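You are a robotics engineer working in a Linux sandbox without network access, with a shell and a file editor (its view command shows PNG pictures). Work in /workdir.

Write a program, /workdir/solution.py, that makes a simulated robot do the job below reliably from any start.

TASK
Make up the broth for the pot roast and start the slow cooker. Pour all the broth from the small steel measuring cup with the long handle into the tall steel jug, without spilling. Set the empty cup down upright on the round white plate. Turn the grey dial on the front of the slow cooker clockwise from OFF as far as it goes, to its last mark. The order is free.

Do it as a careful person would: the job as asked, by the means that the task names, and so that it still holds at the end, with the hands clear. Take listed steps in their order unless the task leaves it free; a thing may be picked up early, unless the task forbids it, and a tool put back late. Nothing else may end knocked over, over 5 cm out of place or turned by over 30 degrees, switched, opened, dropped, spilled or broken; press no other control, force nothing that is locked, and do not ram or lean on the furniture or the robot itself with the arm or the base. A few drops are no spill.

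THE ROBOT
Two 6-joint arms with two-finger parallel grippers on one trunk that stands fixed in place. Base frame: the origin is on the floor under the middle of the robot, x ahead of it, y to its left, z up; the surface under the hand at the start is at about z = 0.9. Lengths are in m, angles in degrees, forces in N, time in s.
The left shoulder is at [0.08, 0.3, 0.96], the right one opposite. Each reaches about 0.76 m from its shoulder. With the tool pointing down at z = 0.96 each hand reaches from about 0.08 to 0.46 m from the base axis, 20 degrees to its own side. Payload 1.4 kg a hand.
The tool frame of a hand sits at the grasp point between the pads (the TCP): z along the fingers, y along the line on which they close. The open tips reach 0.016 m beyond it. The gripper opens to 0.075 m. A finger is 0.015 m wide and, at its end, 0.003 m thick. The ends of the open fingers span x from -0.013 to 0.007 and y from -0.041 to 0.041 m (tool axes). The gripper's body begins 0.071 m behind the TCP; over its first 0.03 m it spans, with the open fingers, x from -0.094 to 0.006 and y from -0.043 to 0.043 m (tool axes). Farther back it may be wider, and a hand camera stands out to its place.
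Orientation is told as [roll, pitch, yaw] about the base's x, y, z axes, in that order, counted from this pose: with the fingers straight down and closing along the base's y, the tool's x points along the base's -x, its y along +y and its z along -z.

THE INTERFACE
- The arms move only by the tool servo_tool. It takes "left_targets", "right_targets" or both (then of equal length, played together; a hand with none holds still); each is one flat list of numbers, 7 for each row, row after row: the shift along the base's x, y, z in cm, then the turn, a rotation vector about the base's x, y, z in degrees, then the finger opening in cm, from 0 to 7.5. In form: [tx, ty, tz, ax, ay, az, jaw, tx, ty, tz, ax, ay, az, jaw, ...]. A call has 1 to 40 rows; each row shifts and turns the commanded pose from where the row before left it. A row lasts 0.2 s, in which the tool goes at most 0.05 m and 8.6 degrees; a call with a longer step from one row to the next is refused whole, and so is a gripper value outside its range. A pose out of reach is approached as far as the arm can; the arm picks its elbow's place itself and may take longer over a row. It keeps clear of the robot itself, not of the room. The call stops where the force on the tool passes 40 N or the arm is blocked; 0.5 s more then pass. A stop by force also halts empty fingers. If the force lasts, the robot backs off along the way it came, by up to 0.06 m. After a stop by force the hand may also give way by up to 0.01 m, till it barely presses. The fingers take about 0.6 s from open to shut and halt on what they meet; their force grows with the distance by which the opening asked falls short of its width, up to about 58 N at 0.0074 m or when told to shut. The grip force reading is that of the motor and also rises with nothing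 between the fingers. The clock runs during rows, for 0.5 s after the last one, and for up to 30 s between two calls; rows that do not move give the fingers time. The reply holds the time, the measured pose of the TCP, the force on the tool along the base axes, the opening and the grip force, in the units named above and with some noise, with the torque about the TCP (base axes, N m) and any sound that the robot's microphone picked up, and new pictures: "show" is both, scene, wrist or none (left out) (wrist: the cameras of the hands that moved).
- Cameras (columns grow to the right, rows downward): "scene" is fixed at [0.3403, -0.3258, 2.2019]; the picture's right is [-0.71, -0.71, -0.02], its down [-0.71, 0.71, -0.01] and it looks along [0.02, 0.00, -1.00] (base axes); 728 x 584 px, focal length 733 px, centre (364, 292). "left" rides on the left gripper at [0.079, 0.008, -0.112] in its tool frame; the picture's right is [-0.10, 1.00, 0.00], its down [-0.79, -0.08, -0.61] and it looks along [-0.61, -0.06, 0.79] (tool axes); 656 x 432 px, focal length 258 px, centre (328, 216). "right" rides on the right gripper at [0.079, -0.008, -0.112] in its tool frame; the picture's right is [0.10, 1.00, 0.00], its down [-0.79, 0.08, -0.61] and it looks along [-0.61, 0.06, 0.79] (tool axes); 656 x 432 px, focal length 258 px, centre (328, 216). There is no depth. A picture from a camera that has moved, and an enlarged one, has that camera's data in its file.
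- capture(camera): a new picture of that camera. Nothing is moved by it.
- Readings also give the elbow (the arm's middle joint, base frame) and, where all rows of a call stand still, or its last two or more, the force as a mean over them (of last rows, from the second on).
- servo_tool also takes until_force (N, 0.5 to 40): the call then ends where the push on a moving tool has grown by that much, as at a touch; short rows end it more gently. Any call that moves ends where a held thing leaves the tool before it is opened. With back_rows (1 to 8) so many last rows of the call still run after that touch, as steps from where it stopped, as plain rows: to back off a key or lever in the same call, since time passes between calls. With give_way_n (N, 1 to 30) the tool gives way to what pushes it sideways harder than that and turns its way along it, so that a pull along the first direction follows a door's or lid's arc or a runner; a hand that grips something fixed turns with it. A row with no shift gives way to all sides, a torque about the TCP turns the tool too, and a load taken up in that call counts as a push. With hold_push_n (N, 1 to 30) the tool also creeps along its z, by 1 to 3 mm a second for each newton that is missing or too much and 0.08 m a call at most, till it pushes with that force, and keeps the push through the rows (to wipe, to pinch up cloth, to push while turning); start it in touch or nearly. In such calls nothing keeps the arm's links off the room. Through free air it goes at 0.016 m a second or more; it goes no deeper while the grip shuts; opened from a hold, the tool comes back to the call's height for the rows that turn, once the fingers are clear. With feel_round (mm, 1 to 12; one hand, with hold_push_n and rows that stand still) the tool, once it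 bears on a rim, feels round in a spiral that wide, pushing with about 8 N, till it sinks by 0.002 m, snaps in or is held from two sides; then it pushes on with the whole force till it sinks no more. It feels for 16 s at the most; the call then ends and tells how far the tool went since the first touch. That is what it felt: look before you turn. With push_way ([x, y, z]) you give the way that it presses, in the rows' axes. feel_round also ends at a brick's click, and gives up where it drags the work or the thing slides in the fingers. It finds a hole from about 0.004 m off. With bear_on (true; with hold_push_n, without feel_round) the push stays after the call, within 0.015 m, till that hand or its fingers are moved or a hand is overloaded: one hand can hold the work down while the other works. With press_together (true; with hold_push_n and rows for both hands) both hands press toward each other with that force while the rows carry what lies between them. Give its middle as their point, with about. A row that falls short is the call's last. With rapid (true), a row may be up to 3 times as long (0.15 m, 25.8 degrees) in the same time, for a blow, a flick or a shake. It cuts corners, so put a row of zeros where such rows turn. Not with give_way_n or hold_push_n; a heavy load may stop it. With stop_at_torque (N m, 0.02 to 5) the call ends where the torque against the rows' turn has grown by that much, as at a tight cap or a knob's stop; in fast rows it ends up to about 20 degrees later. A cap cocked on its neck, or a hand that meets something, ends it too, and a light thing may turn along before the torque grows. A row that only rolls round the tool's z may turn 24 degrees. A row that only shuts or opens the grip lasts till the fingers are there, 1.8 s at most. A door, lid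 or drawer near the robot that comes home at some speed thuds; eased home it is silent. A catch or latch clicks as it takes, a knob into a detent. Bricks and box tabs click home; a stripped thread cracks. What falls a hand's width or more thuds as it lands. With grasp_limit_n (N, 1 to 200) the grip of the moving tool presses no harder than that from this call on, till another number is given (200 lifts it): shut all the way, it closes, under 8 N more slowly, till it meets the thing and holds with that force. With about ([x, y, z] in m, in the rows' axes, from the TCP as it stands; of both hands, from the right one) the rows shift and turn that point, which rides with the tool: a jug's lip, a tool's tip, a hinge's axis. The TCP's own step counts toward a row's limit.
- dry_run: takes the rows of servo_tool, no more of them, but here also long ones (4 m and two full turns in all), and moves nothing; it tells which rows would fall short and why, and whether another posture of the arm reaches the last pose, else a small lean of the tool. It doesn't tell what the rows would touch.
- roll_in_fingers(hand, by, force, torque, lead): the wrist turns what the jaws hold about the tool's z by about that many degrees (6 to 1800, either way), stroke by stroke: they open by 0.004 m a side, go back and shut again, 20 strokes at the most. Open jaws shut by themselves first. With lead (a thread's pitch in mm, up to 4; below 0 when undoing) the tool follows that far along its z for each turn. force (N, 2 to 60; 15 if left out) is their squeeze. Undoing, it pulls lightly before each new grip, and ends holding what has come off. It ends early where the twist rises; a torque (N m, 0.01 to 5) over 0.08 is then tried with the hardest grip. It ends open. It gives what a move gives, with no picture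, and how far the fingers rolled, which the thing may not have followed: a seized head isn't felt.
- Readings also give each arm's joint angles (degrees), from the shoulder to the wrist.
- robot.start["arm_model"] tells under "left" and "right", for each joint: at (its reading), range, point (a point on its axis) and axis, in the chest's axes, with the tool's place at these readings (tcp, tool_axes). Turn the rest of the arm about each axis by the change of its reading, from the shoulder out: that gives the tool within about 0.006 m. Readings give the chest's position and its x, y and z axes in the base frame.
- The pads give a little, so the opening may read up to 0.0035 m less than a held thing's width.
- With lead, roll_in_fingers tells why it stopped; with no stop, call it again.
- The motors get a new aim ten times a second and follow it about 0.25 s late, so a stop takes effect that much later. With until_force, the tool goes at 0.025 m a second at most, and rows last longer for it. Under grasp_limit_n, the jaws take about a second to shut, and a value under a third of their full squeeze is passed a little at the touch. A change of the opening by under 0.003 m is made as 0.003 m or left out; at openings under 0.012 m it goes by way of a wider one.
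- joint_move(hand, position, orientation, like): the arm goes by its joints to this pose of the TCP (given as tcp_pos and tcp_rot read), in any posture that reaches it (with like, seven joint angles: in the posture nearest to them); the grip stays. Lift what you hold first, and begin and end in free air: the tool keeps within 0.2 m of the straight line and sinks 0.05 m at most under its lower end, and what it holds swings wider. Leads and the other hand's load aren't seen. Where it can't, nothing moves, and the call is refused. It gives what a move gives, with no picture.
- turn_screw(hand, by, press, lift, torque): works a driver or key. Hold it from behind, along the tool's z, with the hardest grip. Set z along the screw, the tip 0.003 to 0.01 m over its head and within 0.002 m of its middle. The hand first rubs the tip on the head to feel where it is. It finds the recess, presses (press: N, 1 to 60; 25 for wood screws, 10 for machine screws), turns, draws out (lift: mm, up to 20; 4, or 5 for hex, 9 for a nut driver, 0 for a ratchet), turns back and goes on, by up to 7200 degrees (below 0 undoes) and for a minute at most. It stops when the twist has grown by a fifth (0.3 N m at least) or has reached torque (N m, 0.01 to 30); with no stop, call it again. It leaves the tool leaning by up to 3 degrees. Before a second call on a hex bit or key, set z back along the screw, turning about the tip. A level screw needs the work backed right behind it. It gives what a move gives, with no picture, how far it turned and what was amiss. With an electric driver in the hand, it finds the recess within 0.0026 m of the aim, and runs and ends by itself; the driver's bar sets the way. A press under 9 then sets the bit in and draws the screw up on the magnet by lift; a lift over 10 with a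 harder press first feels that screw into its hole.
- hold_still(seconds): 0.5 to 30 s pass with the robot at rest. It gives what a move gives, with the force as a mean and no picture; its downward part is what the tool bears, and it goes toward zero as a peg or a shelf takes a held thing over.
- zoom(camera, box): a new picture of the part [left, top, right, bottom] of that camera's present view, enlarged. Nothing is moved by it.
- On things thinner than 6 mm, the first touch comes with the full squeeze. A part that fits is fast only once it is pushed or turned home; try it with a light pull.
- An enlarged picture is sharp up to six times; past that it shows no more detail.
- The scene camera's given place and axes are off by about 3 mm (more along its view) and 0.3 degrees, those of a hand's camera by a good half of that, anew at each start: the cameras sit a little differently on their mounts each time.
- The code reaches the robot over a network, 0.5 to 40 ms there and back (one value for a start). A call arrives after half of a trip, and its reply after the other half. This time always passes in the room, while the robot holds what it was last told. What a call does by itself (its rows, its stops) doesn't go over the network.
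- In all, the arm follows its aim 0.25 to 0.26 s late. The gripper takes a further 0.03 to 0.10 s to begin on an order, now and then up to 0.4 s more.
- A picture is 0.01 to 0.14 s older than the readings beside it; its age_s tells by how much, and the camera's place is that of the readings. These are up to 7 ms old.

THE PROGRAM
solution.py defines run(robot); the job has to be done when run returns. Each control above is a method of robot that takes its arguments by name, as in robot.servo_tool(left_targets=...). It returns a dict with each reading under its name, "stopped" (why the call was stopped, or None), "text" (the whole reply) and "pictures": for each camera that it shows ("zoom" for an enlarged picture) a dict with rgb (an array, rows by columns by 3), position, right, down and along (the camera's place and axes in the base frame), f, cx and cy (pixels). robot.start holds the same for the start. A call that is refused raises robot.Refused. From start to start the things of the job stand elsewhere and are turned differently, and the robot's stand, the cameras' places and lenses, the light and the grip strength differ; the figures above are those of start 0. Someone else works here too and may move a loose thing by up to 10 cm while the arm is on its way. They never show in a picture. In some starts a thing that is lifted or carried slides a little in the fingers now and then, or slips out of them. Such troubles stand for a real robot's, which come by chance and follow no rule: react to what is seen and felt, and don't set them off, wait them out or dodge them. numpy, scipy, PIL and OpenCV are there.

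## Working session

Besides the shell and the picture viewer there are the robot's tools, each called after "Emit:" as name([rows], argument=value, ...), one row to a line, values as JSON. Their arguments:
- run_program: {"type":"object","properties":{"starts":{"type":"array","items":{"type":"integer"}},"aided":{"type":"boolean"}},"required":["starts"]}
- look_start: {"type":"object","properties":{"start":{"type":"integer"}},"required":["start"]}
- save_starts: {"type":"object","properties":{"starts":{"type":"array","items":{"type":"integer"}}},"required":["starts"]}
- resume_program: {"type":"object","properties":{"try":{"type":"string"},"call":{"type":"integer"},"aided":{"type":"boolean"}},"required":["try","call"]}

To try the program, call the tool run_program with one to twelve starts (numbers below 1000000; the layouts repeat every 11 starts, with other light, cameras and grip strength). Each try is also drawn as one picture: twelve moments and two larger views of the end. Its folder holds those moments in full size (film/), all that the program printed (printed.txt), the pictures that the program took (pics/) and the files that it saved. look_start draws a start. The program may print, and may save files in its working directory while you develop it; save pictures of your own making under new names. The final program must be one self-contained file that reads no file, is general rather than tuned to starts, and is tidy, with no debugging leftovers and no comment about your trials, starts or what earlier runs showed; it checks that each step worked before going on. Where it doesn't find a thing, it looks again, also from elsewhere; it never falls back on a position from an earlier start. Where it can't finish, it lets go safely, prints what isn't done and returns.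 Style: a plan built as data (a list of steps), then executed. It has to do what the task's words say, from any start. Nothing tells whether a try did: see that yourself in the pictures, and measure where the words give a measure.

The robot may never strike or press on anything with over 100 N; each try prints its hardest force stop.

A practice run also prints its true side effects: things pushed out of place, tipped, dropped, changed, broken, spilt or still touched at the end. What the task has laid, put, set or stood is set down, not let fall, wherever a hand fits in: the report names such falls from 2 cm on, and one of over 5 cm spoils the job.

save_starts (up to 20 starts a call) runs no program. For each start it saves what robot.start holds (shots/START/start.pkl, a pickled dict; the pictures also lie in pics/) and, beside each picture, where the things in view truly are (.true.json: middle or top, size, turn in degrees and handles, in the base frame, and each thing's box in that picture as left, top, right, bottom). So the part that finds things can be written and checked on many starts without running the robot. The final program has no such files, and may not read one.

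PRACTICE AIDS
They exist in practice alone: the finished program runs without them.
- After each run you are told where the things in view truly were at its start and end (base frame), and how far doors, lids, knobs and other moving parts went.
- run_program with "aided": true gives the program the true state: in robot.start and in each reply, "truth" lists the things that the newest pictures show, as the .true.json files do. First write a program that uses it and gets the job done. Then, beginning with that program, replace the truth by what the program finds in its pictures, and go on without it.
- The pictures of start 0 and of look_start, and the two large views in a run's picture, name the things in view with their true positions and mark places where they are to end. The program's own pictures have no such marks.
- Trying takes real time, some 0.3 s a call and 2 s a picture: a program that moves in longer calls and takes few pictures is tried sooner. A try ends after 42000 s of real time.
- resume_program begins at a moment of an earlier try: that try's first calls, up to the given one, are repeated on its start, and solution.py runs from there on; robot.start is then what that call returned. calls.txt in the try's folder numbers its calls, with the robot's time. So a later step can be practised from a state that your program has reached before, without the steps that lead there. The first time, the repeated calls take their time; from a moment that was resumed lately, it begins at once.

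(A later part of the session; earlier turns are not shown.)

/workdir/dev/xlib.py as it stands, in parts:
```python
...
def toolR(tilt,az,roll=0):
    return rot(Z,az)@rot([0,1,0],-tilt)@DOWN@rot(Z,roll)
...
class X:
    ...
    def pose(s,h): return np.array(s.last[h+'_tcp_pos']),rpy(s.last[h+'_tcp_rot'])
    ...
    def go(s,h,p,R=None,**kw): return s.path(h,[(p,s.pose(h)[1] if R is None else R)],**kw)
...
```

```bash
cd /workdir; cat src/b_vision.py
```

```text
# ---------------------------------------------------------------------------- outlines
# An outline is an array of short segments, N x 2 x 3, in a thing's own frame. The cup's and the
# jug's frames lie in the middle of the rim with x along the handle. The cooker's frame lies at
# the foot of the dial with x pointing into the cooker.

def line(*corners, step=0.004):
    corners = np.array(corners, float)
    parts = [np.linspace(a, b, max(2, int(np.linalg.norm(b - a) / step) + 1))
             for a, b in zip(corners, corners[1:])]
    return np.concatenate([np.stack([part[:-1], part[1:]], 1) for part in parts])


def oval(a, b, centre=(0, 0, 0), count=60):
    points = heading(np.linspace(0, 360, count + 1)) * [a, b, 0] + centre
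    return np.stack([points[:-1], points[1:]], 1)


CUP_RIM = oval(CUP_R, CUP_R)
CUP_HANDLE = line((0.045, 0.0083, -0.002), (0.085, 0.0087, -0.001), (0.116, 0.01, 0), (0.123, 0.006, 0),
                  (HANDLE_END, 0, 0),
                  (0.123, -0.006, 0), (0.116, -0.01, 0), (0.085, -0.0087, -0.001), (0.045, -0.0083, -0.002))
CUP_OUTLINE = np.concatenate([CUP_RIM, CUP_HANDLE])
JUG_RIM = oval(JUG_R, JUG_R)
JUG_HANDLE = line((0.058, 0, -0.014), (0.083, 0, -0.014), (0.091, 0, -0.024), step=0.002)
PLATE_RIM = oval(PLATE_R, PLATE_R)
CROCK_RIM = np.concatenate([oval(CROCK_AXES[0] - inset, CROCK_AXES[1] - inset,
                                 (*CROCK_AT, CROCK_TOP - DIAL_Z), 120) for inset in (0, 0.016)])
PANEL_TOP = line((0, 0.035, 0.051), (0, -0.12, 0.051), step=0.002)
JUG_OUTLINE = np.concatenate([JUG_RIM, JUG_HANDLE[::3]])


def on_panel(radius, left, up, out, count):
    return oval(radius, radius, count=count)[..., ::-1] + [-out, left, up]


PANEL = np.concatenate([
    on_panel(DIAL_R, 0, 0, 0.002, 40), on_panel(DIAL_R - 0.001, 0, 0, DISC_TOP, 30),
    on_panel(0.0062, -0.064, -0.009, 0.001, 16), on_panel(0.0062, -0.103, -0.009, 0.001, 16),
    line((0, -0.0475, 0.008), (0, -0.0475, 0.029), (0, -0.118, 0.029), (0, -0.118, 0.008), (0, -0.0475, 0.008),
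         step=0.006),
    line((0.002, -0.12, 0.0515), (0.002, 0.035, 0.0515), step=0.008),
    line((0.002, 0.0395, 0.046), (0.002, 0.0395, -0.035), step=0.008)])
POINTER = np.array([(-RIB_TOP, 0, up) for up in np.linspace(0.006, 0.016, 6)])
RIB = np.concatenate([line((-out, side, -0.017), (-out, side, 0.017))
                      for side in (-0.0058, 0.0058) for out in (DISC_TOP, RIB_TOP - 0.002)])


# ---------------------------------------------------------------------------- pictures

def pick(layer, uv):
    """A layer's values at pixel places; zero outside the picture."""
    where = (uv.reshape(-1, 2) - 0.5).astype(np.float32)
    count = len(where)
    where = np.pad(where, ((0, -count % 128), (0, 0))).reshape(-1, 128, 2)
    values = cv2.remap(layer, where, None, cv2.INTER_LINEAR)
    return values.reshape(-1, *layer.shape[2:])[:count].reshape(*uv.shape[:-1], *layer.shape[2:])


def edge_field(rgb, blur):
    """The way in which edges run at each pixel, as a doubled angle, weighted by their strength."""
    image = cv2.GaussianBlur(np.sqrt(rgb.astype(np.float32) / 255), (0, 0), max(0.8, 0.5 * blur))
    gx, gy = (cv2.Sobel(image, cv2.CV_32F, *order) * (max(0.8, 0.5 * blur) / 8) for order in ((1, 0), (0, 1)))
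    xx, yy, xy = ((a * b).mean(-1) for a, b in ((gx, gx), (gy, gy), (gx, gy)))
    power = xx + yy
    field = np.dstack([yy - xx, -2 * xy]) / (np.sqrt(power * (power + 0.03 ** 2)) + 1e-9)[..., None]
    return cv2.GaussianBlur(field, (0, 0), 0.7 * blur)


class View:
    """A picture with its camera."""

    def __init__(self, picture):
        self.rgb = np.ascontiguousarray(picture['rgb'])
        self.eye = np.array(picture['position'], float)
        self.axes = np.array([picture[key] for key in ('right', 'down', 'along')], float)
        self.f = picture['f']
        self.centre = np.array([picture['cx'], picture['cy']], float)
        self.size = np.array(self.rgb.shape[1::-1])
        self.fields = {}

    def project(self, points):
        local = (points - self.eye) @ self.axes.T
        return self.centre + self.f * local[..., :2] / np.maximum(local[..., 2:], 1e-3)

    def scale(self, point):
        """Pixels to the metre at a point."""
        return self.f / max(1e-3, (point - self.eye) @ self.axes[2])

    def sees(self, points, border=2):
        uv = self.project(points)
        return ((uv > border) & (uv < self.size - border)).all(-1)

    def colours(self, points):
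        return pick(self.rgb, self.project(points)).astype(float)

    def support(self, segments, blur):
        """How well the picture's edges follow each segment, from -1 to 1."""
        if blur not in self.fields:
            self.fields[blur] = edge_field(self.rgb, blur)
        ends = self.project(segments)
        run = ends[..., 1, :] - ends[..., 0, :]
        field = pick(self.fields[blur], ends.mean(-2))
        u, v = run[..., 0], run[..., 1]
        return (field[..., 0] * (u * u - v * v) + field[..., 1] * 2 * u * v) / (u * u + v * v + 1e-9)

    def match(self, outline, pose, blur=1.5):
        """The mean support for an outline at a pose, or at each of a stack of poses."""
        points = pose.carry(outline.reshape(-1, 3))
        return self.support(points.reshape(*points.shape[:-2], -1, 2, 3), blur).mean(-1)

    def box(self, point, reach):
        """The part of the picture that shows all within reach of a point."""
        half = np.minimum(reach * self.scale(point) * self.size / self.size.min(), self.size / 2)
        middle = np.clip(self.project(point), half, self.size - half)
        return [int(round(value)) for value in (*(middle - half), *(middle + half))]


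class TopView:
    """A picture redrawn as a map of the level plane at height z."""
    STEP = 0.002

    def __init__(self, view, z, low=(0.05, -1.1), high=(1.1, 0.8)):
        xs, ys = (np.arange(a, b, self.STEP) for a, b in zip(low, high))
        self.points = np.stack(np.broadcast_arrays(xs[None, :], ys[:, None], z), -1)
        uv = (view.project(self.points) - 0.5).astype(np.float32)
        self.rgb = cv2.remap(view.rgb, uv, None, cv2.INTER_LINEAR, borderMode=cv2.BORDER_REPLICATE)
        self.seen = view.sees(self.points)

    def peaks(self, score, count, apart=0.03):
        score = np.where(self.seen, score, -np.inf)
        tops = np.argwhere(self.seen & (score == ndimage.maximum_filter(score, int(apart / self.STEP))))
        tops = tops[np.argsort(-score[tuple(tops.T)])[:count]]
        return list(self.points[tuple(tops.T)])

    def rings(self, radius, count):
        """The likeliest middles of circles of this radius."""
        field = edge_field(self.rgb, 1.2) * self.seen[..., None]
        r = radius / self.STEP
        v, u = np.mgrid[-int(r) - 3:int(r) + 4, -int(r) - 3:int(r) + 4]
        band, angle = np.exp(-(np.hypot(u, v) - r) ** 2), 2 * np.arctan2(v, u)
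        score = sum(cv2.filter2D(field[..., k], -1, (-band * wave(angle)).astype(np.float32))
                    for k, wave in enumerate((np.cos, np.sin)))
        return self.peaks(score, count)


def is_broth(rgb):
    r, g, b = np.moveaxis(rgb + 1.0, -1, 0)
    return (r > 25) & (r > 1.25 * g) & (r > 1.5 * b) & (g > 0.3 * r) & (g > 1.05 * b)


def disc(radius, z=0.0):
    return np.concatenate([oval(r, r, (0, 0, z), 16)[:, 0] for r in np.linspace(0.3, 0.85, 4) * radius])


def climb(score, size, count):
    """The point near zero where a score of `count` numbers is highest."""
    simplex = np.vstack([np.zeros(count), size * np.eye(count)])
    return optimize.minimize(lambda x: -score(x), np.zeros(count), method='Nelder-Mead',
                             options=dict(initial_simplex=simplex, xatol=0.02 * size, fatol=1e-4,
                                          maxfev=120 * count)).x


def settle(view, outline, pose, slack=0.004):
    """Slide and turn a pose on its level plane till the outline fits best."""
    def moved(x):
        return Pose(pose.p + [x[0], x[1], 0], turn(Z, 600 * x[2]) @ pose.R)

    for blur in (max(2.0, round(0.7 * slack * view.scale(pose.p))), 1.5):
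        pose = moved(climb(lambda x: view.match(outline, moved(x), blur), 1.5 * blur / view.scale(pose.p), 3))
    return pose


# ---------------------------------------------------------------------------- finding things
# Each finder gives a pose and a figure of merit, or None.

YAWS = np.arange(-180.0, 180.0, 2.0)


def likeliest(found, least):
    found = max(found, key=lambda item: item[1], default=None)
    return found if found and found[1] >= least else None


def find_cup(view, z=COUNTER + CUP_H, **area):
    found = []
    for place in TopView(view, z, **area).rings(CUP_R, 8):
        place = settle(view, CUP_RIM, upright(place)).p
        along = view.match(CUP_HANDLE, upright(place, YAWS), max(1.5, round(0.002 * view.scale(place))))
        cup = settle(view, CUP_OUTLINE, upright(place, YAWS[along.argmax()]))
        rim, handle = view.match(CUP_RIM, cup), view.match(CUP_HANDLE, cup)
        broth = is_broth(view.colours(cup.carry(disc(CUP_R)))).mean()
        found.append((cup, min(rim, handle) + 0.2 * broth))
    return likeliest(found, 0.0)


def find_jug(view, **area):
    found = []
    for place in TopView(view, COUNTER + JUG_H, **area).rings(JUG_R, 8):
        jug = settle(view, JUG_RIM, upright(place))
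        broth = is_broth(view.colours(jug.carry(disc(JUG_R)))).mean()
        around = is_broth(view.colours(jug.carry(oval(1.25 * JUG_R, 1.25 * JUG_R)[:, 0]))).mean()
        found.append((jug, view.match(JUG_RIM, jug) * min(1.0, 3 * broth) * (1 - around)))
    found = likeliest(found, 0.0)
    if found:
        place = found[0].p
        jugs = upright(place, YAWS)
        bar = [np.max([view.colours(jugs.carry(JUG_HANDLE[:, 0] + (side + dy) * Y)).mean(-1)
                       for dy in np.linspace(-0.003, 0.003, 7)], 0) for side in (0, -0.012, 0.012)]
        gleam = np.clip(np.log((bar[0] + 10) / (np.maximum(bar[1], bar[2]) + 10)), -0.5, 0.5).mean(-1)
        edges = view.match(JUG_HANDLE, jugs, max(1.5, round(0.003 * view.scale(place))))
        return upright(place, YAWS[ndimage.gaussian_filter1d(gleam + edges, 1, mode='wrap').argmax()]), found[1]


def find_plate(view, **area):
    found = []
    for place in TopView(view, COUNTER + PLATE_H, **area).rings(PLATE_R, 5):
        plate = settle(view, PLATE_RIM, upright(place))
        inside, outside = (np.median(view.colours(plate.carry(oval(r, r)[:, 0])).min(-1))
                           for r in (0.85 * PLATE_R, 1.12 * PLATE_R))
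        found.append((plate, view.match(PLATE_RIM, plate) * (inside - outside) / (inside + 1)))
    return likeliest(found, 0.0)


def find_cooker(view):
    """The dial shows as a small pale spot on a dark ground, with the crock's rim behind it."""
    top = TopView(view, DIAL_Z + 0.005)
    pale = np.sqrt(top.rgb.min(-1).astype(np.float32) / 255)
    spot = cv2.GaussianBlur(pale, (0, 0), 4) - cv2.GaussianBlur(pale, (0, 0), 14)
    outline = np.concatenate([CROCK_RIM, PANEL_TOP])
    stew = oval(CROCK_AXES[0] - 0.035, CROCK_AXES[1] - 0.035, (*CROCK_AT, 1.06 - DIAL_Z))[:, 0]
    found = []
    for place in top.peaks(spot, 25):
        inner, ground = (view.colours(place + oval(r, r)[:, 0]).min(-1) for r in (0.007, 0.032))
        contrast = 1 - np.percentile(ground, 75) / (np.percentile(inner, 25) + 1)
        if contrast > 0.25:
            cookers = Pose(place - 0.005 * Z + 0.011 * heading(YAWS), turn(Z, YAWS))
            segments = cookers.carry(outline.reshape(-1, 3)).reshape(len(YAWS), -1, 2, 3)
            rim = view.support(segments, 2.5).sum(-1) / (view.sees(segments[:, :, 0]).sum(-1) + 40)
            points = cookers.carry(stew)
            broth = (is_broth(view.colours(points)).sum(-1) + 1) / (view.sees(points).sum(-1) + 2)
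            merit = rim * np.sqrt(broth) * contrast
            found.append((cookers[merit.argmax()], merit.max()))
    return likeliest(found, 0.0)


def sight(view, outline, thing, tcp, spread=0.036):
    """Where a thing seems to lie for a hand whose readings are off, and how well its outline fits.

    Aiming at this pose takes the real fingers to the real thing.
    """
    along = unit(thing.p - view.eye)
    right = unit(np.cross(view.axes[1], along))
    frame = np.array([right, np.cross(along, right), 2.5 * along])
    pixel = 1 / view.scale(thing.p)

    def moved(start, x):
        return Pose(start.p + x[:3] @ frame, from_rotvec(1200 * x[3:]) @ start.R)

    def merit(pose, blur):
        slip = pose.p + pose.R @ thing.R.T @ (tcp - thing.p) - tcp
        odd = slip @ slip / 0.015 ** 2 + (3 - np.trace(pose.R @ thing.R.T)) / np.radians(5) ** 2
        return view.match(outline, pose, blur) - 0.008 * odd

    coarse = max(2.0, round(0.0018 / pixel))
    sideways = np.arange(-spread, spread + 1e-4, 0.003)
    steps = np.stack(np.meshgrid(sideways, sideways, np.arange(-0.012, 0.0121, 0.004), indexing='ij'), -1)
    scores = view.match(outline, Pose(thing.p + steps @ frame, thing.R), coarse)
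    tops = np.argwhere(scores == ndimage.maximum_filter(scores, 3))
    found = []
    for index in tops[np.argsort(-scores[tuple(tops.T)])[:3]]:
        pose = thing.shifted(steps[tuple(index)] @ frame)
        for blur in (coarse, max(1.5, round(0.4 * coarse))):
            pose = moved(pose, climb(lambda x: merit(moved(pose, x), blur), 1.5 * blur * pixel, 6))
        found.append((pose, merit(pose, blur)))
    return likeliest(found, -1)


def dial_angle(view, cooker):
    """The pointer's angle, clockwise from straight up."""
    angles = np.arange(-90.0, 91.0, 1.0)
    dials = cooker @ Pose(np.zeros(3), turn(X, angles))
    red = 0
    for side in (-0.0008, 0, 0.0008):
        r, g, b = np.moveaxis(view.colours(dials.carry(POINTER + side * Y)) + 10, -1, 0)
        red = red + np.clip(np.log(r / np.maximum(g, b)), 0, 0.6).mean(-1)
    merit = red + view.match(RIB, dials, max(1.5, round(0.0008 * view.scale(cooker.p))))
    return angles[merit.argmax()], merit.max()
```

```bash
cd /workdir; cat dev/kin.py dev/col.py dev/xlib.py dev/e3.py dev/e2.py tab.py
```

```text
import numpy as np
from scipy.spatial.transform import Rotation as Rot
DOWN=np.diag([-1.,1.,-1.])
Z=np.array([0,0,1.])
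def unit(v):
    v=np.asarray(v,float); return v/np.linalg.norm(v,axis=-1,keepdims=True)
def rot(axis,deg): return Rot.from_rotvec(unit(axis)*np.radians(deg)).as_matrix()
def rpy(r): return Rot.from_euler('xyz',r,degrees=True).as_matrix()@DOWN
BASE={'left':np.array([.06,.3,.96]),'right':np.array([.06,-.3,.96])}
R0,L1,FA,FB,L4,L6,OFF=.02,.264,.245,.06,.074,.1663,.044
L2=np.hypot(FA,FB); BEND=np.arctan2(FB,FA)
LO=np.array([-140,-88,14,-88,-88,-118.]);HI=np.array([140,118,175,88,88,118.])
def ik(hand,p,R):
    x,z=R[...,0],R[...,2]
    w=p-L6*z-OFF*x-BASE[hand]
    q1=np.arctan2(w[...,1],w[...,0])
    e=np.stack([np.cos(q1),np.sin(q1),0*q1],-1); n=np.stack([-np.sin(q1),np.cos(q1),0*q1],-1)
    zn=(z*n).sum(-1); q5=np.arcsin(np.clip(zn,-1,1))
    pitch=np.arctan2((z*e).sum(-1),z[...,2])%(2*np.pi)
    r=(w*e).sum(-1)-R0-L4*np.sin(pitch); h=w[...,2]-L4*np.cos(pitch)
    D=np.hypot(r,h)
    c=(D*D-L1*L1-L2*L2)/(2*L1*L2)
    g=np.arccos(np.clip(c,-1,1))
    q2=np.arctan2(r,h)-np.arctan2(L2*np.sin(g),L1+L2*np.cos(g))
    q3=g+BEND; q4=pitch-q2-q3
    x0=e*np.cos(pitch)[...,None]-Z*np.sin(pitch)[...,None]
    y0=np.cross(z,x0)
    q6=np.arctan2((x*y0).sum(-1),(x*x0).sum(-1))
    q=np.degrees(np.stack([q1,q2,q3,q4,q5,q6],-1))
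    return q,L1+L2-D
def fk(hand,q,full=False):
    q=np.radians(np.asarray(q,float)); q1,q2,q3,q4,q5,q6=[q[...,i,None] for i in range(6)]
    e=np.concatenate([np.cos(q1),np.sin(q1),0*q1],-1); n=np.concatenate([-np.sin(q1),np.cos(q1),0*q1],-1)
    d=lambda a:e*np.sin(a)+Z*np.cos(a)
    s=BASE[hand]+R0*e; el=s+L1*d(q2); j4=el+L2*d(q2+q3-BEND); P=q2+q3+q4
    w=j4+L4*d(P); z=d(P)*np.cos(q5)+n*np.sin(q5); x0=d(P+np.pi/2); y0=np.cross(z,x0)
    x=x0*np.cos(q6)+y0*np.sin(q6); y=np.cross(z,x)
    p=w+L6*z+OFF*x; R=np.stack([x,y,z],-1)
    return (p,R,s,el,j4,w) if full else (p,R)
import sys;sys.path.insert(0,'/workdir/dev');sys.path.insert(0,'/workdir')
from kin import *
import os;os.chdir('/workdir')
from tab import truth
def hand_spheres(gap):
    S=[]
    for z,xm in((.013,-.008),(.005,-.014),(-.005,-.021),(-.02,-.032),(-.035,-.045),(-.05,-.06),(-.065,-.082)):
        t=.003+.019*(.016-z)/.087
        for x in np.linspace(xm+t/2,.007-t/2,max(2,int((.007-xm)/.015)+1)):
            for s in(-1,1): S.append([x,s*(gap/2+t/2),z,t/2])
    hw=max(.043,gap/2+.022)
    for x in(-.081,-.056,-.031,-.006):
        for y in np.linspace(-hw+.013,hw-.013,4): S.append([x,y,-.086,.015])
    for z in(-.125,-.15,-.175,-.2): S.append([-.044,0,z,.032])
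    for x in np.linspace(-.01,.075,7): S.append([x,0,-.124,.009])
    S.append([.089,0,-.124,.019])
    return np.array(S)
def body(hand,p,R,gap):
    q,slack=ik(hand,p,R)
    m=np.minimum((q-LO).min(-1),(HI-q).min(-1))
    _,_,s,el,j4,w=fk(hand,q,True)
    H=hand_spheres(gap)
    P=p[...,None,:]+np.einsum('...ij,kj->...ki',R,H[:,:3])
    A=np.stack([j4,(j4+w)/2,j4+.25*(el-j4),j4+.5*(el-j4)],-2)
    return np.concatenate([P,A],-2),np.r_[H[:,3],.045,.04,.04,.04],m,slack
def cyl(P,c,r,top):
    a=np.hypot(P[...,0]-c[0],P[...,1]-c[1])-r; b=P[...,2]-top
    return np.hypot(np.maximum(a,0),np.maximum(b,0))+np.minimum(np.maximum(a,b),0)
def box(P,lo,hi):
    d=np.maximum(np.array(lo)-P,P-np.array(hi)); return np.linalg.norm(np.maximum(d,0),axis=-1)+np.minimum(d.max(-1),0)
def layout(i):
    T=truth(i);c,j,p,d=[T[n] for n in('measuring cup','steel jug','side plate','heat dial')]
    hd=lambda y:np.array([np.cos(np.radians(y)),np.sin(np.radians(y)),0])
    return dict(cup=np.array(c['centre'])-.043*hd(c['yaw']),hdir=hd(c['yaw']),jug=np.array(j['centre'])+.022*hd(j['yaw']),jdir=-hd(j['yaw']),plate=np.array(p['centre']),piv=np.array(d['pivot']),ax=unit(d['axis']))
def clear(L,P,r):
    F=np.stack([L['ax'],np.cross(Z,L['ax']),Z],-1)
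    Q=(P-L['piv'])@F
    jug=np.minimum(cyl(P,L['jug'],.054,1.029),np.minimum(cyl(P,L['jug']+.07*L['jdir'],.012,1.02),cyl(P,L['jug']+.088*L['jdir'],.012,1.015)))
    panel=box(Q,[0,-.125,-.04],[.05,.04,.052])
    e=np.hypot((Q[...,0]-.162)/.15,(Q[...,1]+.045)/.18); a=(e-1)*.15;b=P[...,2]-1.11
    crock=np.hypot(np.maximum(a,0),np.maximum(b,0))+np.minimum(np.maximum(a,b),0)
    return (jug-r).min(-1),(np.minimum(panel,crock)-r).min(-1),(P[...,2]-.9-r).min(-1)
import pickle,cv2
def toolR(tilt,az,roll=0):
    return rot(Z,az)@rot([0,1,0],-tilt)@DOWN@rot(Z,roll)
def hd(y): return np.array([np.cos(np.radians(y)),np.sin(np.radians(y)),0])
class X:
    def __init__(s,robot):
        s.r=robot; s.last=robot.start; s.jaw={'left':7.5,'right':7.5}; s.n=0; s.log=[]
    def pose(s,h): return np.array(s.last[h+'_tcp_pos']),rpy(s.last[h+'_tcp_rot'])
    def path(s,h,poses,jaw=None,v=4,w=7,hold=2,rel=False,**kw):
        p0,R0_=s.pose(h)
        if rel: p0,R0_=poses[0]; poses=poses[1:]
        if jaw is not None: s.jaw[h]=jaw
        rows=[]
        for p,R in poses:
            q,sl=ik(h,np.array(p,float),R)
            if (sl<0 or (q<LO).any() or (q>HI).any()) and not rows: print('  UNREACH',q.round(),round(sl,3))
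            d=(np.array(p)-p0)*100; a=Rot.from_matrix(R@R0_.T).as_rotvec(degrees=True)
            n=int(max(1,np.ceil(max(np.linalg.norm(d)/v,np.linalg.norm(a)/w))))
            rows+=[[*(d/n),*(a/n),s.jaw[h]]]*n; p0,R0_=np.array(p),R
        rows+=[[0]*6+[s.jaw[h]]]*hold
        for i in range(0,len(rows),40):
            s.last=s.r.servo_tool(**{h+'_targets':[float(x) for r in rows[i:i+40] for x in r]},show='none',**kw)
        pm,Rm=s.pose(h)
        print(h[0],'t',s.last['time'],'err',((pm-p0)*1000).round(),Rot.from_matrix(Rm@R0_.T).as_rotvec(degrees=True).round(1),'F',s.last[h+'_ft_force'],s.last[h+'_ft_torque'],'gap',s.last[h+'_finger_gap'],s.last[h+'_grasp_force'],s.last['stopped'] or '',[l for l in s.last['text'].split('\n') if 'sound' in l or 'heard' in l] or '')
        return s.last
    def go(s,h,p,R=None,**kw): return s.path(h,[(p,s.pose(h)[1] if R is None else R)],**kw)
    def grip(s,h,jaw,**kw): return s.path(h,[s.pose(h)],jaw=jaw,**kw)
    def shot(s,cam,name,box=None):
        r=s.r.capture(camera=cam) if box is None else s.r.zoom(camera=cam,box=[int(b) for b in box])
        pic=r['pictures']['zoom' if box is not None else cam]
        s.truth={t['name']:t for t in (r.get('truth') or [])}
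        cv2.imwrite(name+'.png',pic['rgb'][...,::-1])
        pickle.dump(dict(pic=pic,last={k:v for k,v in s.last.items() if k!='pictures'},truth=r.get('truth')),open(name+'.pkl','wb'))
        return pic
    def look(s,cam,name,P,size):
        pic=s.r.start['pictures']['scene'] if cam=='scene' else s.shot(cam,name+'_full'); u,v,d=project(pic,P); h=pic['f']*size/d/2
        H,W=pic['rgb'].shape[:2]
        return s.shot(cam,name,[max(0,u-h*1.3),max(0,v-h),min(W,u+h*1.3),min(H,v+h)])
    def tr(s,n):
        t=s.truth.get(n,{}); print('   TRUE',n,{k:t.get(k) for k in t if k not in('name','box','size','moves','shut_open','axis','pivot')})
def project(pic,P):
    d=np.asarray(P)-pic['position']; z=d@pic['along']
    return pic['cx']+pic['f']*(d@pic['right'])/z,pic['cy']+pic['f']*(d@pic['down'])/z,z
def run(robot):
    x=X(robot); h='right'
    jug=np.array([.552,-.177,1.028]); piv=np.array([.694,-.205,.972])
    for k in('right','left'): x.go(k,x.pose(k)[0]+[0,0,.14])
    x.go('left',[.2,.5,1.1],toolR(30,50))
    R=toolR(45,20); p=jug+.052*hd(110)-[0,0,.012]
    x.go(h,[.33,-.28,1.12],toolR(35,10))
    x.go(h,p+[0,0,.08],R,jaw=4.5); x.shot(h,'a')
    x.go(h,p,R,v=2); x.shot(h,'b')
    x.grip(h,0); x.shot(h,'c'); x.look('scene','cs',jug,.25); x.tr('steel jug')
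    for k in range(6):
        p,R=x.pose(h); x.path(h,[(p,R),(p+[0,0,.015],R)],rel=True,v=.5,hold=3); x.shot(h,f'd{k}'); x.tr('steel jug'); print(x.pose(h)[0],x.last['right_mean force'])
    x.look('scene','ds',jug,.25)
    p,R=x.pose(h); x.path(h,[(p,R),(p+[-.02,-.22,0],R)],rel=True,v=1,hold=3);x.shot(h,'e'); x.tr('steel jug')
    for k in range(6):
        p,R=x.pose(h); x.path(h,[(p,R),(p-[0,0,.015],R)],rel=True,v=.5,hold=3); x.shot(h,f'f{k}'); x.tr('steel jug'); print(x.pose(h)[0],x.last['right_mean force'])
    x.grip(h,4.5); x.go(h,x.pose(h)[0]+[0,0,.09]); x.look('scene','g',jug+[0,-.12,0],.45); x.tr('steel jug')
    ax=np.array([1.,0,0])
    def at(phi,back=0):
        R=toolR(70,5,phi); return piv-ax*.013-R[:,2]*(.016+back),R
    x.go(h,[.5,-.24,1.12],toolR(70,5,0))
    x.go(h,*at(-60,.06),jaw=3.5);x.go(h,*at(-60,.06)); x.look(h,'h',piv,.15)
    x.go(h,*at(-60,0),v=1); x.look(h,'i',piv,.1); x.look('scene','is',piv,.15)
    x.grip(h,0,grasp_limit_n=20); x.look(h,'j',piv,.1); x.tr('heat dial')
    for a in range(-60,80,20):
        x.path(h,[at(t) for t in np.arange(a,a+20.1,4)],rel=True,hold=2); x.look(h,f'k{a}',piv,.1); x.tr('heat dial')
    x.grip(h,3.5); p,R=x.pose(h); x.go(h,p-.07*R[:,2]); x.look(h,'l',piv+[0,-.03,0],.15);x.tr('heat dial')
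def run(robot):
    x=X(robot); h='left'
    cup=np.array([.514,.0755,.95]); jug=np.array([.552,-.177,1.028]); plate=np.array([.46,.28,.9])
    for k in('right','left'): x.go(k,x.pose(k)[0]+[0,0,.14])
    x.go('right',[.2,-.5,1.1],toolR(30,-50))
    R=toolR(50,-6); p=cup+.082*hd(174)-[0,0,.007]
    x.go(h,p+[0,0,.09],R,jaw=5.5); x.shot(h,'a')
    x.go(h,p,R,v=2);x.go(h,p,R,v=2); x.shot(h,'b');x.look('scene','bs',cup,.25)
    x.grip(h,0); x.shot(h,'c'); x.look('scene','cs',cup,.25); x.tr('measuring cup')
    p,R=x.pose(h); c=R.T@(cup-p); G=R.T
    x.go(h,p+[0,0,.03],R,v=1); x.look('scene','ds',cup,.25); x.tr('measuring cup');print(x.pose(h)[0]+x.pose(h)[1]@c)
    x.go(h,p+[0,0,.15],R,v=1.5); x.shot(h,'d'); x.tr('measuring cup');print(x.pose(h)[0]+x.pose(h)[1]@c)
    yaw=-38; side=hd(yaw-90)
    def pose(t):
        C=rot(hd(yaw),t)@rot(Z,yaw+6); Rt=C@R
        lip=jug-.015*side+Z*(.022+.052*max(0,np.cos(np.radians(t))))
        ctr=lip-rot(hd(yaw),t)@side*.039
        return ctr-Rt@c,Rt
    x.go(h,*pose(0),v=2,w=3); x.look('scene','e0',jug,.25); x.tr('measuring cup');print(x.pose(h)[0]+x.pose(h)[1]@c)
    for a in (0,30,60,90):
        x.path(h,[pose(t) for t in np.arange(a,a+30.1,2)],rel=True,hold=0); x.look('scene',f'e{a+30}',jug,.25); x.tr('measuring cup');x.shot(h,f'f{a+30}')
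    print(x.last['text'])
    x.path(h,[pose(t) for t in np.arange(120,-1,-6)],rel=True); x.look('scene','g',jug,.25);x.tr('measuring cup');x.shot(h,'gh')
    R2=rot(Z,3)@R; q=plate+[0,0,.056]-R2@c
    x.go(h,q+[0,0,.1],R2,v=3);x.go(h,q+[0,0,.02],R2,v=2);x.look('scene','i',plate,.3);x.tr('measuring cup');print(x.pose(h)[0]+x.pose(h)[1]@c)
    for k in range(7):
        p,Rr=x.pose(h); x.path(h,[(p,Rr),(p-[0,0,.005],Rr)],rel=True,hold=3);x.shot(h,f'j{k}');x.tr('measuring cup');print(x.pose(h)[0]+x.pose(h)[1]@c,x.last.get('left_mean force'))
    x.grip(h,5);x.go(h,x.pose(h)[0]+[0,0,.1]);x.look('scene','k',plate,.3);x.tr('measuring cup');x.tr('steel jug')
import json,pickle,numpy as np,sys,glob
def truth(i):
    T={}
    for c in ('scene','left','right'):
        for t in json.load(open(f'shots/{i}/pics/000_{c}.true.json'))['things']:
            if 'onion' not in t['name']: T.setdefault(t['name'],t)
    return T
if __name__=='__main__':
  for i in range(11):
    s=pickle.load(open(f'shots/{i}/start.pkl','rb'))
    T=truth(i)
    c,j,p,d=[T[n] for n in('measuring cup','steel jug','side plate','heat dial')]
    print(i,'cup',c['centre'][:2],c['yaw'],'jug',j['centre'][:2],j['yaw'],'plate',p['centre'][:2],'dial',d['centre'][:2],d['axis'][:2],'L',np.round(s['left_tcp_pos'],2),'R',np.round(s['right_tcp_pos'],2))
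```

```bash
cd /workdir; cat runs/004_start2/calls.txt | cut -c1-160 | head -80; ls runs/004_start2 runs/003_start2; cat runs/004_start2/printed.txt | cut -c1-220
```

```text
1 1.8 s servo_tool
2 3.5 s servo_tool
3 6.2 s servo_tool
4 8.3 s servo_tool
5 10.7 s servo_tool
6 10.7 s capture
7 12.6 s servo_tool
8 12.6 s capture
9 14.2 s servo_tool
10 14.2 s capture
11 14.2 s zoom
12 16.0 s servo_tool
13 16.0 s capture
14 17.8 s servo_tool
15 17.8 s capture
16 19.5 s servo_tool
17 19.5 s capture
18 21.3 s servo_tool
19 21.3 s capture
20 23.0 s servo_tool
21 23.1 s capture
22 24.8 s servo_tool
23 24.8 s capture
24 24.9 s zoom
25 30.6 s servo_tool
26 30.6 s capture
27 32.4 s servo_tool
28 32.4 s capture
29 34.1 s servo_tool
30 34.1 s capture
31 35.9 s servo_tool
32 35.9 s capture
33 37.6 s servo_tool
34 37.7 s capture
35 39.4 s servo_tool
36 39.4 s capture
37 41.4 s servo_tool
38 41.4 s capture
39 42.9 s servo_tool
40 44.5 s servo_tool
41 44.5 s zoom
42 46.4 s servo_tool
43 49.2 s servo_tool
44 50.3 s servo_tool
45 50.3 s capture
46 50.3 s zoom
47 52.7 s servo_tool
48 52.7 s capture
49 52.7 s zoom
50 52.8 s zoom
51 55.5 s servo_tool
52 55.5 s capture
53 55.6 s zoom
54 57.5 s servo_tool
55 57.5 s capture
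56 57.6 s zoom
57 59.5 s servo_tool
58 59.5 s capture
59 59.6 s zoom
60 61.5 s servo_tool
61 61.5 s capture
62 61.6 s zoom
63 63.5 s servo_tool
64 63.5 s capture
65 63.6 s zoom
66 65.5 s servo_tool
67 65.5 s capture
68 65.6 s zoom
69 67.5 s servo_tool
70 67.5 s capture
71 67.6 s zoom
72 69.5 s servo_tool
73 69.5 s capture
74 69.6 s zoom
75 70.9 s servo_tool
76 72.2 s servo_tool
77 72.2 s capture
78 72.3 s zoom
runs/003_start2:
a.pkl
a.png
b.pkl
b.png
bs.pkl
bs.png
c.pkl
c.png
calls.txt
cs.pkl
cs.png
d.pkl
d.png
ds.pkl
ds.png
e0.pkl
e0.png
e120.pkl
e120.png
e30.pkl
e30.png
e60.pkl
e60.png
e90.pkl
e90.png
f120.pkl
f120.png
f30.pkl
f30.png
f60.pkl
f60.png
f90.pkl
f90.png
film
film.png
g.pkl
g.png
gh.pkl
gh.png
i.pkl
i.png
j0.pkl
j0.png
j1.pkl
j1.png
j2.pkl
j2.png
j3.pkl
j3.png
j4.pkl
j4.png
j5.pkl
j5.png
j6.pkl
j6.png
k.pkl
k.png
pics
printed.txt
solution.py

runs/004_start2:
a.pkl
a.png
b.pkl
b.png
c.pkl
c.png
calls.txt
cs.pkl
cs.png
d0.pkl
d0.png
d1.pkl
d1.png
d2.pkl
d2.png
d3.pkl
d3.png
d4.pkl
d4.png
d5.pkl
d5.png
ds.pkl
ds.png
e.pkl
e.png
f0.pkl
f0.png
f1.pkl
f1.png
f2.pkl
f2.png
f3.pkl
f3.png
f4.pkl
f4.png
f5.pkl
f5.png
film
film.png
g.pkl
g.png
h.pkl
h.png
h_full.pkl
h_full.png
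i.pkl
i.png
i_full.pkl
i_full.png
is.pkl
is.png
j.pkl
j.png
j_full.pkl
j_full.png
k-20.pkl
k-20.png
k-20_full.pkl
k-20_full.png
k-40.pkl
k-40.png
k-40_full.pkl
k-40_full.png
k-60.pkl
k-60.png
k-60_full.pkl
k-60_full.png
k0.pkl
k0.png
k0_full.pkl
k0_full.png
k20.pkl
k20.png
k20_full.pkl
k20_full.png
k40.pkl
k40.png
k40_full.pkl
k40_full.png
k60.pkl
k60.png
k60_full.pkl
k60_full.png
l.pkl
l.png
l_full.pkl
l_full.png
pics
printed.txt
solution.py
r t 1.8 err [-2. -2. -2.] [-0.   0.1 -0.1] F [-1.5, 0.6, -1.5] [0.04, -0.02, -0.02] gap 0.075 0.0  
l t 3.5 err [-0.  1. -1.] [0.1 0.1 0.1] F [-2.0, 0.1, -2.4] [-0.02, -0.02, 0.02] gap 0.075 0.0  
l t 6.2 err [-2. -2.  1.] [-0.1  0.4 -0.2] F [-0.1, -1.6, -3.2] [0.01, 0.02, 0.07] gap 0.075 0.0  
r t 8.3 err [ 0.  1. -1.] [-0.2  0.9 -0.5] F [0.0, -0.1, -1.4] [0.02, 0.07, -0.03] gap 0.075 0.1  
r t 10.7 err [-1. -2.  3.] [ 0.1 -0.4  0.2] F [-5.7, -3.0, -3.6] [-0.04, 0.06, -0.05] gap 0.045 0.0  
r t 12.6 err [ 2.  0. -5.] [-0.2  0.3  0.1] F [2.3, 1.1, -0.2] [-0.03, 0.05, 0.02] gap 0.045 0.0  
r t 14.2 err [ 0. -1.  0.] [ 0.1  0.  -0.3] F [2.7, 0.0, -0.9] [0.14, 0.1, 0.02] gap 0.006 52.0  
   TRUE steel jug {'centre': [0.546, -0.194, 0.965], 'yaw': 61.0, 'tilt': 1, 'foot_top_z': [0.899, 1.031], 'handles': [[0.512, -0.255, 0.978]]}
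r t 16.0 err [ -6.   0. -13.] [-0.2  2.3  0.1] F [-4.6, -2.2, -6.5] [0.27, -0.17, 0.04] gap 0.006 52.3  
   TRUE steel jug {'centre': [0.538, -0.194, 0.966], 'yaw': 61.0, 'tilt': 2, 'foot_top_z': [0.899, 1.033], 'handles': [[0.505, -0.255, 0.98]]}
[ 0.5299 -0.1292  1.0125] [-5.94, -3.11, -7.63]
r t 17.8 err [ -7.  -0. -12.] [-0.6  2.7  0.1] F [-5.1, -2.1, -10.1] [0.34, -0.09, 0.04] gap 0.006 52.2  
   TRUE steel jug {'centre': [0.529, -0.195, 0.969], 'yaw': 61.0, 'tilt': 4, 'foot_top_z': [0.898, 1.039], 'handles': [[0.497, -0.255, 0.985]]}
[ 0.5231 -0.1295  1.0156] [-7.43, -3.29, -9.41]
r t 19.5 err [-5. -2. -9.] [-0.6  2.3  0.1] F [-6.5, -2.9, -9.3] [0.29, 0.08, 0.03] gap 0.006 51.9  
   TRUE steel jug {'centre': [0.521, -0.197, 0.974], 'yaw': 62.0, 'tilt': 7, 'foot_top_z': [0.899, 1.049], 'handles': [[0.49, -0.257, 0.992]]}
[ 0.5177 -0.131   1.0216] [-6.71, -2.94, -10.74]
r t 21.3 err [1. 1. 1.] [ 0.3 -0.1 -0. ] F [-4.6, -2.1, -10.2] [0.34, 0.08, 0.0] gap 0.006 52.0  
   TRUE steel jug {'centre': [0.522, -0.195, 0.99], 'yaw': 62.0, 'tilt': 7, 'foot_top_z': [0.916, 1.064], 'handles': [[0.491, -0.255, 1.008]]}
[ 0.5183 -0.1298  1.0376] [-5.18, -2.43, -9.98]
r t 23.0 err [2. 1. 0.] [ 0.1 -0.1  0.1] F [-7.1, -2.8, -9.6] [0.35, 0.07, 0.02] gap 0.006 52.2  
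   TRUE steel jug {'centre': [0.524, -0.194, 1.005], 'yaw': 62.0, 'tilt': 7, 'foot_top_z': [0.931, 1.079], 'handles': [[0.492, -0.254, 1.022]]}
[ 0.5198 -0.1289  1.0527] [-7.47, -3.14, -11.32]
r t 24.8 err [1. 0. 1.] [0. 0. 0.] F [-4.8, -2.3, -9.4] [0.36, 0.07, -0.01] gap 0.006 51.5  
   TRUE steel jug {'centre': [0.524, -0.193, 1.02], 'yaw': 62.0, 'tilt': 6, 'foot_top_z': [0.946, 1.094], 'handles': [[0.493, -0.254, 1.038]]}
[ 0.5204 -0.1288  1.0683] [-5.84, -2.45, -10.55]
r t 30.6 err [-2.  7.  1.] [ 3.3  0.8 -1.4] F [-2.9, 1.6, -9.6] [0.34, 0.06, -0.06] gap 0.006 51.7  
   TRUE steel jug {'centre': [0.501, -0.409, 1.019], 'yaw': 61.0, 'tilt': 7, 'foot_top_z': [0.946, 1.092], 'handles': [[0.468, -0.47, 1.035]]}
r t 32.4 err [-0.  0. -5.] [0.3 1.2 0.2] F [5.4, -1.4, -2.6] [0.38, 0.24, -0.04] gap 0.006 52.4  
   TRUE steel jug {'centre': [0.5, -0.409, 0.999], 'yaw': 61.0, 'tilt': 8, 'foot_top_z': [0.924, 1.073], 'handles': [[0.468, -0.47, 1.015]]}
[ 0.4981 -0.3417  1.0494] [6.91, -1.76, -2.44]
r t 34.1 err [-0. -0. -0.] [0. 0. 0.] F [6.5, 0.1, -4.8] [0.36, 0.24, -0.08] gap 0.006 52.4  
   TRUE steel jug {'centre': [0.5, -0.409, 0.983], 'yaw': 61.0, 'tilt': 8, 'foot_top_z': [0.909, 1.058], 'handles': [[0.468, -0.47, 0.999]]}
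[ 0.498  -0.3418  1.034 ] [7.05, -1.55, -3.0]
r t 35.9 err [-1.  1.  2.] [-0.  -0.5  0.1] F [5.2, -1.3, -3.7] [0.3, 0.23, -0.07] gap 0.006 52.2  
   TRUE steel jug {'centre': [0.499, -0.409, 0.971], 'yaw': 61.0, 'tilt': 7, 'foot_top_z': [0.897, 1.044], 'handles': [[0.467, -0.47, 0.986]]}
[ 0.497  -0.341   1.0209] [6.8, -1.99, -2.47]
r t 37.6 err [ 3. -1. 12.] [-0.4 -2.1 -0.1] F [4.2, -0.6, -1.2] [0.26, 0.21, -0.11] gap 0.006 52.2  
   TRUE steel jug {'centre': [0.504, -0.41, 0.969], 'yaw': 61.0, 'tilt': 5, 'foot_top_z': [0.897, 1.04], 'handles': [[0.471, -0.47, 0.984]]}
[ 0.5    -0.3422  1.0174] [4.7, -0.77, -1.02]
r t 39.4 err [ 4. -1. 11.] [-0.4 -2.4  0.2] F [3.1, -1.1, 1.4] [0.17, 0.06, -0.12] gap 0.006 52.0  
   TRUE steel jug {'centre': [0.511, -0.411, 0.967], 'yaw': 61.0, 'tilt': 3, 'foot_top_z': [0.899, 1.035], 'handles': [[0.477, -0.471, 0.981]]}
[ 0.504  -0.3427  1.0136] [4.54, -1.12, 1.53]
r t 41.4 err [ 4. -0. 12.] [-0.2 -2.   0.2] F [3.2, -1.6, 4.2] [0.18, 0.18, -0.09] gap 0.006 51.7  
   TRUE steel jug {'centre': [0.517, -0.412, 0.965], 'yaw': 61.0, 'tilt': 1, 'foot_top_z': [0.9, 1.03], 'handles': [[0.483, -0.472, 0.978]]}
[ 0.5079 -0.3428  1.0107] [3.19, -1.18, 4.7]
r t 42.9 err [ 8. -3.  2.] [-1.1 -2.5  0.6] F [6.9, -1.3, 2.7] [0.03, 0.12, 0.01] gap 0.045 0.0  
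r t 44.5 err [-2. -0.  4.] [-0.3 -0.9  0.1] F [-4.5, 1.4, -2.8] [0.0, -0.03, -0.03] gap 0.045 0.0  
   TRUE steel jug {'centre': [0.517, -0.413, 0.964], 'yaw': 61.0, 'tilt': 0, 'foot_top_z': [0.9, 1.028], 'handles': [[0.483, -0.474, 0.976]]}
r t 46.4 err [ 3. -2. -3.] [-0.2  1.   0. ] F [4.1, -0.7, 2.2] [-0.05, 0.07, 0.03] gap 0.045 0.1  
r t 49.2 err [-4.  0. -2.] [0.3 0.4 0.3] F [-4.1, -1.7, -0.6] [-0.02, 0.1, 0.02] gap 0.035 0.1  
r t 50.3 err [0. 1. 2.] [ 0.3 -0.2 -0.2] F [-3.8, -1.3, -0.2] [0.03, 0.03, 0.0] gap 0.035 0.0  
r t 52.7 err [2. 2. 6.] [ 0.4 -1.2 -0. ] F [-5.0, -1.0, 0.2] [0.09, -0.07, -0.05] gap 0.035 0.0  
r t 55.5 err [-4. -0. -9.] [-0.8  2.5  0.3] F [-4.9, -0.5, 0.6] [0.06, 0.14, 0.06] gap 0.0 0.1  
   TRUE heat dial {'centre': [0.686, -0.205, 0.972], 'handles': [[0.678, -0.205, 0.972]], 'now': -59.9}
r t 57.5 err [ 1.  1. -2.] [-0.8 -0.3  0.1] F [-3.4, -1.6, -0.4] [-0.03, -0.08, 0.0] gap 0.0 0.0  
   TRUE heat dial {'centre': [0.686, -0.205, 0.972], 'handles': [[0.678, -0.205, 0.972]], 'now': -59.9}
r t 59.5 err [ 3.  0. -1.] [-1.1 -0.9 -0.1] F [-0.8, 0.0, -1.1] [-0.01, -0.09, -0.05] gap 0.0 0.1  
   TRUE heat dial {'centre': [0.686, -0.205, 0.972], 'handles': [[0.678, -0.205, 0.972]], 'now': -59.9}
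r t 61.5 err [ 5. -1. -0.] [-1.3 -1.  -0.4] F [2.1, 0.6, -0.1] [-0.03, -0.11, -0.05] gap 0.0 0.1  
   TRUE heat dial {'centre': [0.686, -0.205, 0.972], 'handles': [[0.678, -0.205, 0.972]], 'now': -60.0}
r t 63.5 err [ 6. -0.  1.] [-1.1 -0.9 -0.5] F [4.8, 0.6, 0.7] [-0.07, -0.02, -0.06] gap 0.0 0.1  
   TRUE heat dial {'centre': [0.686, -0.205, 0.972], 'handles': [[0.678, -0.205, 0.972]], 'now': -60.0}
r t 65.5 err [5. 0. 2.] [-1.  -0.8 -0.4] F [5.4, 1.2, 1.0] [0.0, 0.0, -0.02] gap 0.0 0.0  
   TRUE heat dial {'centre': [0.686, -0.205, 0.972], 'handles': [[0.678, -0.205, 0.972]], 'now': -60.0}
r t 67.5 err [ 6. -0.  3.] [-1.3 -0.4 -0.4] F [4.3, 0.5, -0.4] [-0.06, 0.04, -0.03] gap 0.0 0.1  
   TRUE heat dial {'centre': [0.686, -0.205, 0.972], 'handles': [[0.678, -0.205, 0.972]], 'now': -60.0}
r t 69.5 err [ 4. -1.  3.] [-1.  -0.4 -0.5] F [3.1, -0.4, -0.2] [0.0, 0.04, -0.01] gap 0.0 0.0  
   TRUE heat dial {'centre': [0.686, -0.205, 0.972], 'handles': [[0.678, -0.205, 0.972]], 'now': -60.0}
r t 70.9 err [ 4.  1. 13.] [ 0.7 -2.9  0.2] F [0.6, 0.6, 0.4] [-0.04, -0.16, -0.05] gap 0.035 0.1  
r t 72.2 err [ -2.   0. -13.] [-0.2  2.4 -0. ] F [4.2, 0.3, -0.6] [0.04, -0.11, 0.0] gap 0.035 0.1  
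   TRUE heat dial {'centre': [0.686, -0.205, 0.972], 'handles': [[0.678, -0.205, 0.972]], 'now': -60.0}
```

View /workdir/start0/pics/000_scene.png

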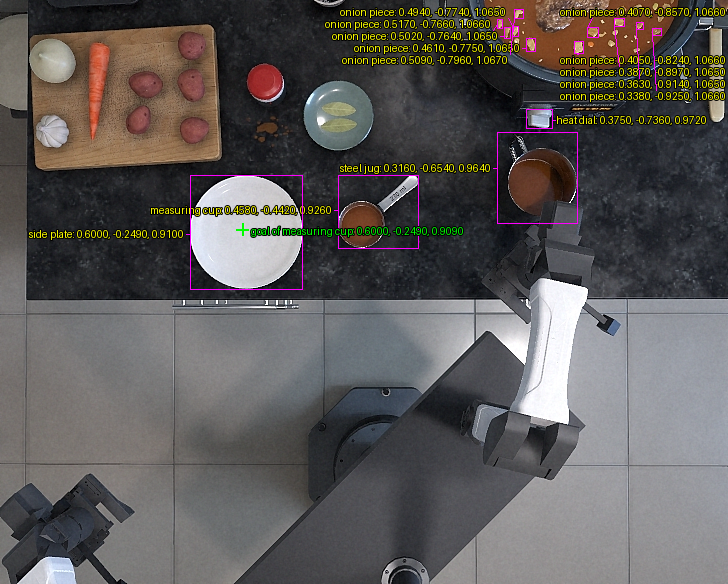

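```bash
cd /workdir; cat > dev/e4.py <<'EOF'
def run(robot):
    x=X(robot); h='right'
    for k in('right','left'): x.go(k,x.pose(k)[0]+[0,0,.14])
    def st(tag,rows,**kw):
        p0,R0=x.pose(h)
        x.last=robot.servo_tool(right_targets=[float(v) for r in rows for v in r],show='none',**kw)
        p,R=x.pose(h)
        print('  ',tag,x.last['time'],((p-p0)*1000).round(1),Rot.from_matrix(R@R0.T).as_rotvec(degrees=True).round(1),x.last['right_joint angles'],x.last['right_finger_gap'])
    R=toolR(70,5,0); p=np.array([.6,-.42,1.06])
    x.go(h,[.45,-.42,1.14],R,jaw=3.5)
    x.go(h,p,R,v=1)
    for i in range(3): st('still',[[0]*6+[3.5]]*3)
    st('shut',[[0]*6+[0]]*3)
    st('open',[[0]*6+[3.5]]*3)
    st('shutlim',[[0]*6+[0]]*3,grasp_limit_n=20)
    st('open',[[0]*6+[3.5]]*3)
    for i in range(8): st('up3',[[0,0,.3,0,0,0,3.5]]+[[0]*6+[3.5]]*2)
    for i in range(2): st('still',[[0]*6+[3.5]]*3)
    for i in range(8): st('dn3',[[0,0,-.3,0,0,0,3.5]]+[[0]*6+[3.5]]*2)
    for i in range(2): st('still',[[0]*6+[3.5]]*3)
    st('up20',[[0,0,1,0,0,0,3.5]]*2)
    for i in range(3): st('still',[[0]*6+[3.5]]*3)
    st('dn20',[[0,0,-1,0,0,0,3.5]]*2)
    st('shut',[[0]*6+[0]]*3)
    st('open',[[0]*6+[3.5]]*3)
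    for i in range(5): st('left3',[[0,.3,0,0,0,0,3.5]]+[[0]*6+[3.5]]*2)
    for i in range(5): st('right3',[[0,-.3,0,0,0,0,3.5]]+[[0]*6+[3.5]]*2)
    print(x.last['text'])
EOF
cat dev/kin.py dev/xlib.py dev/e4.py > solution.py
```

```text
(no output)
```

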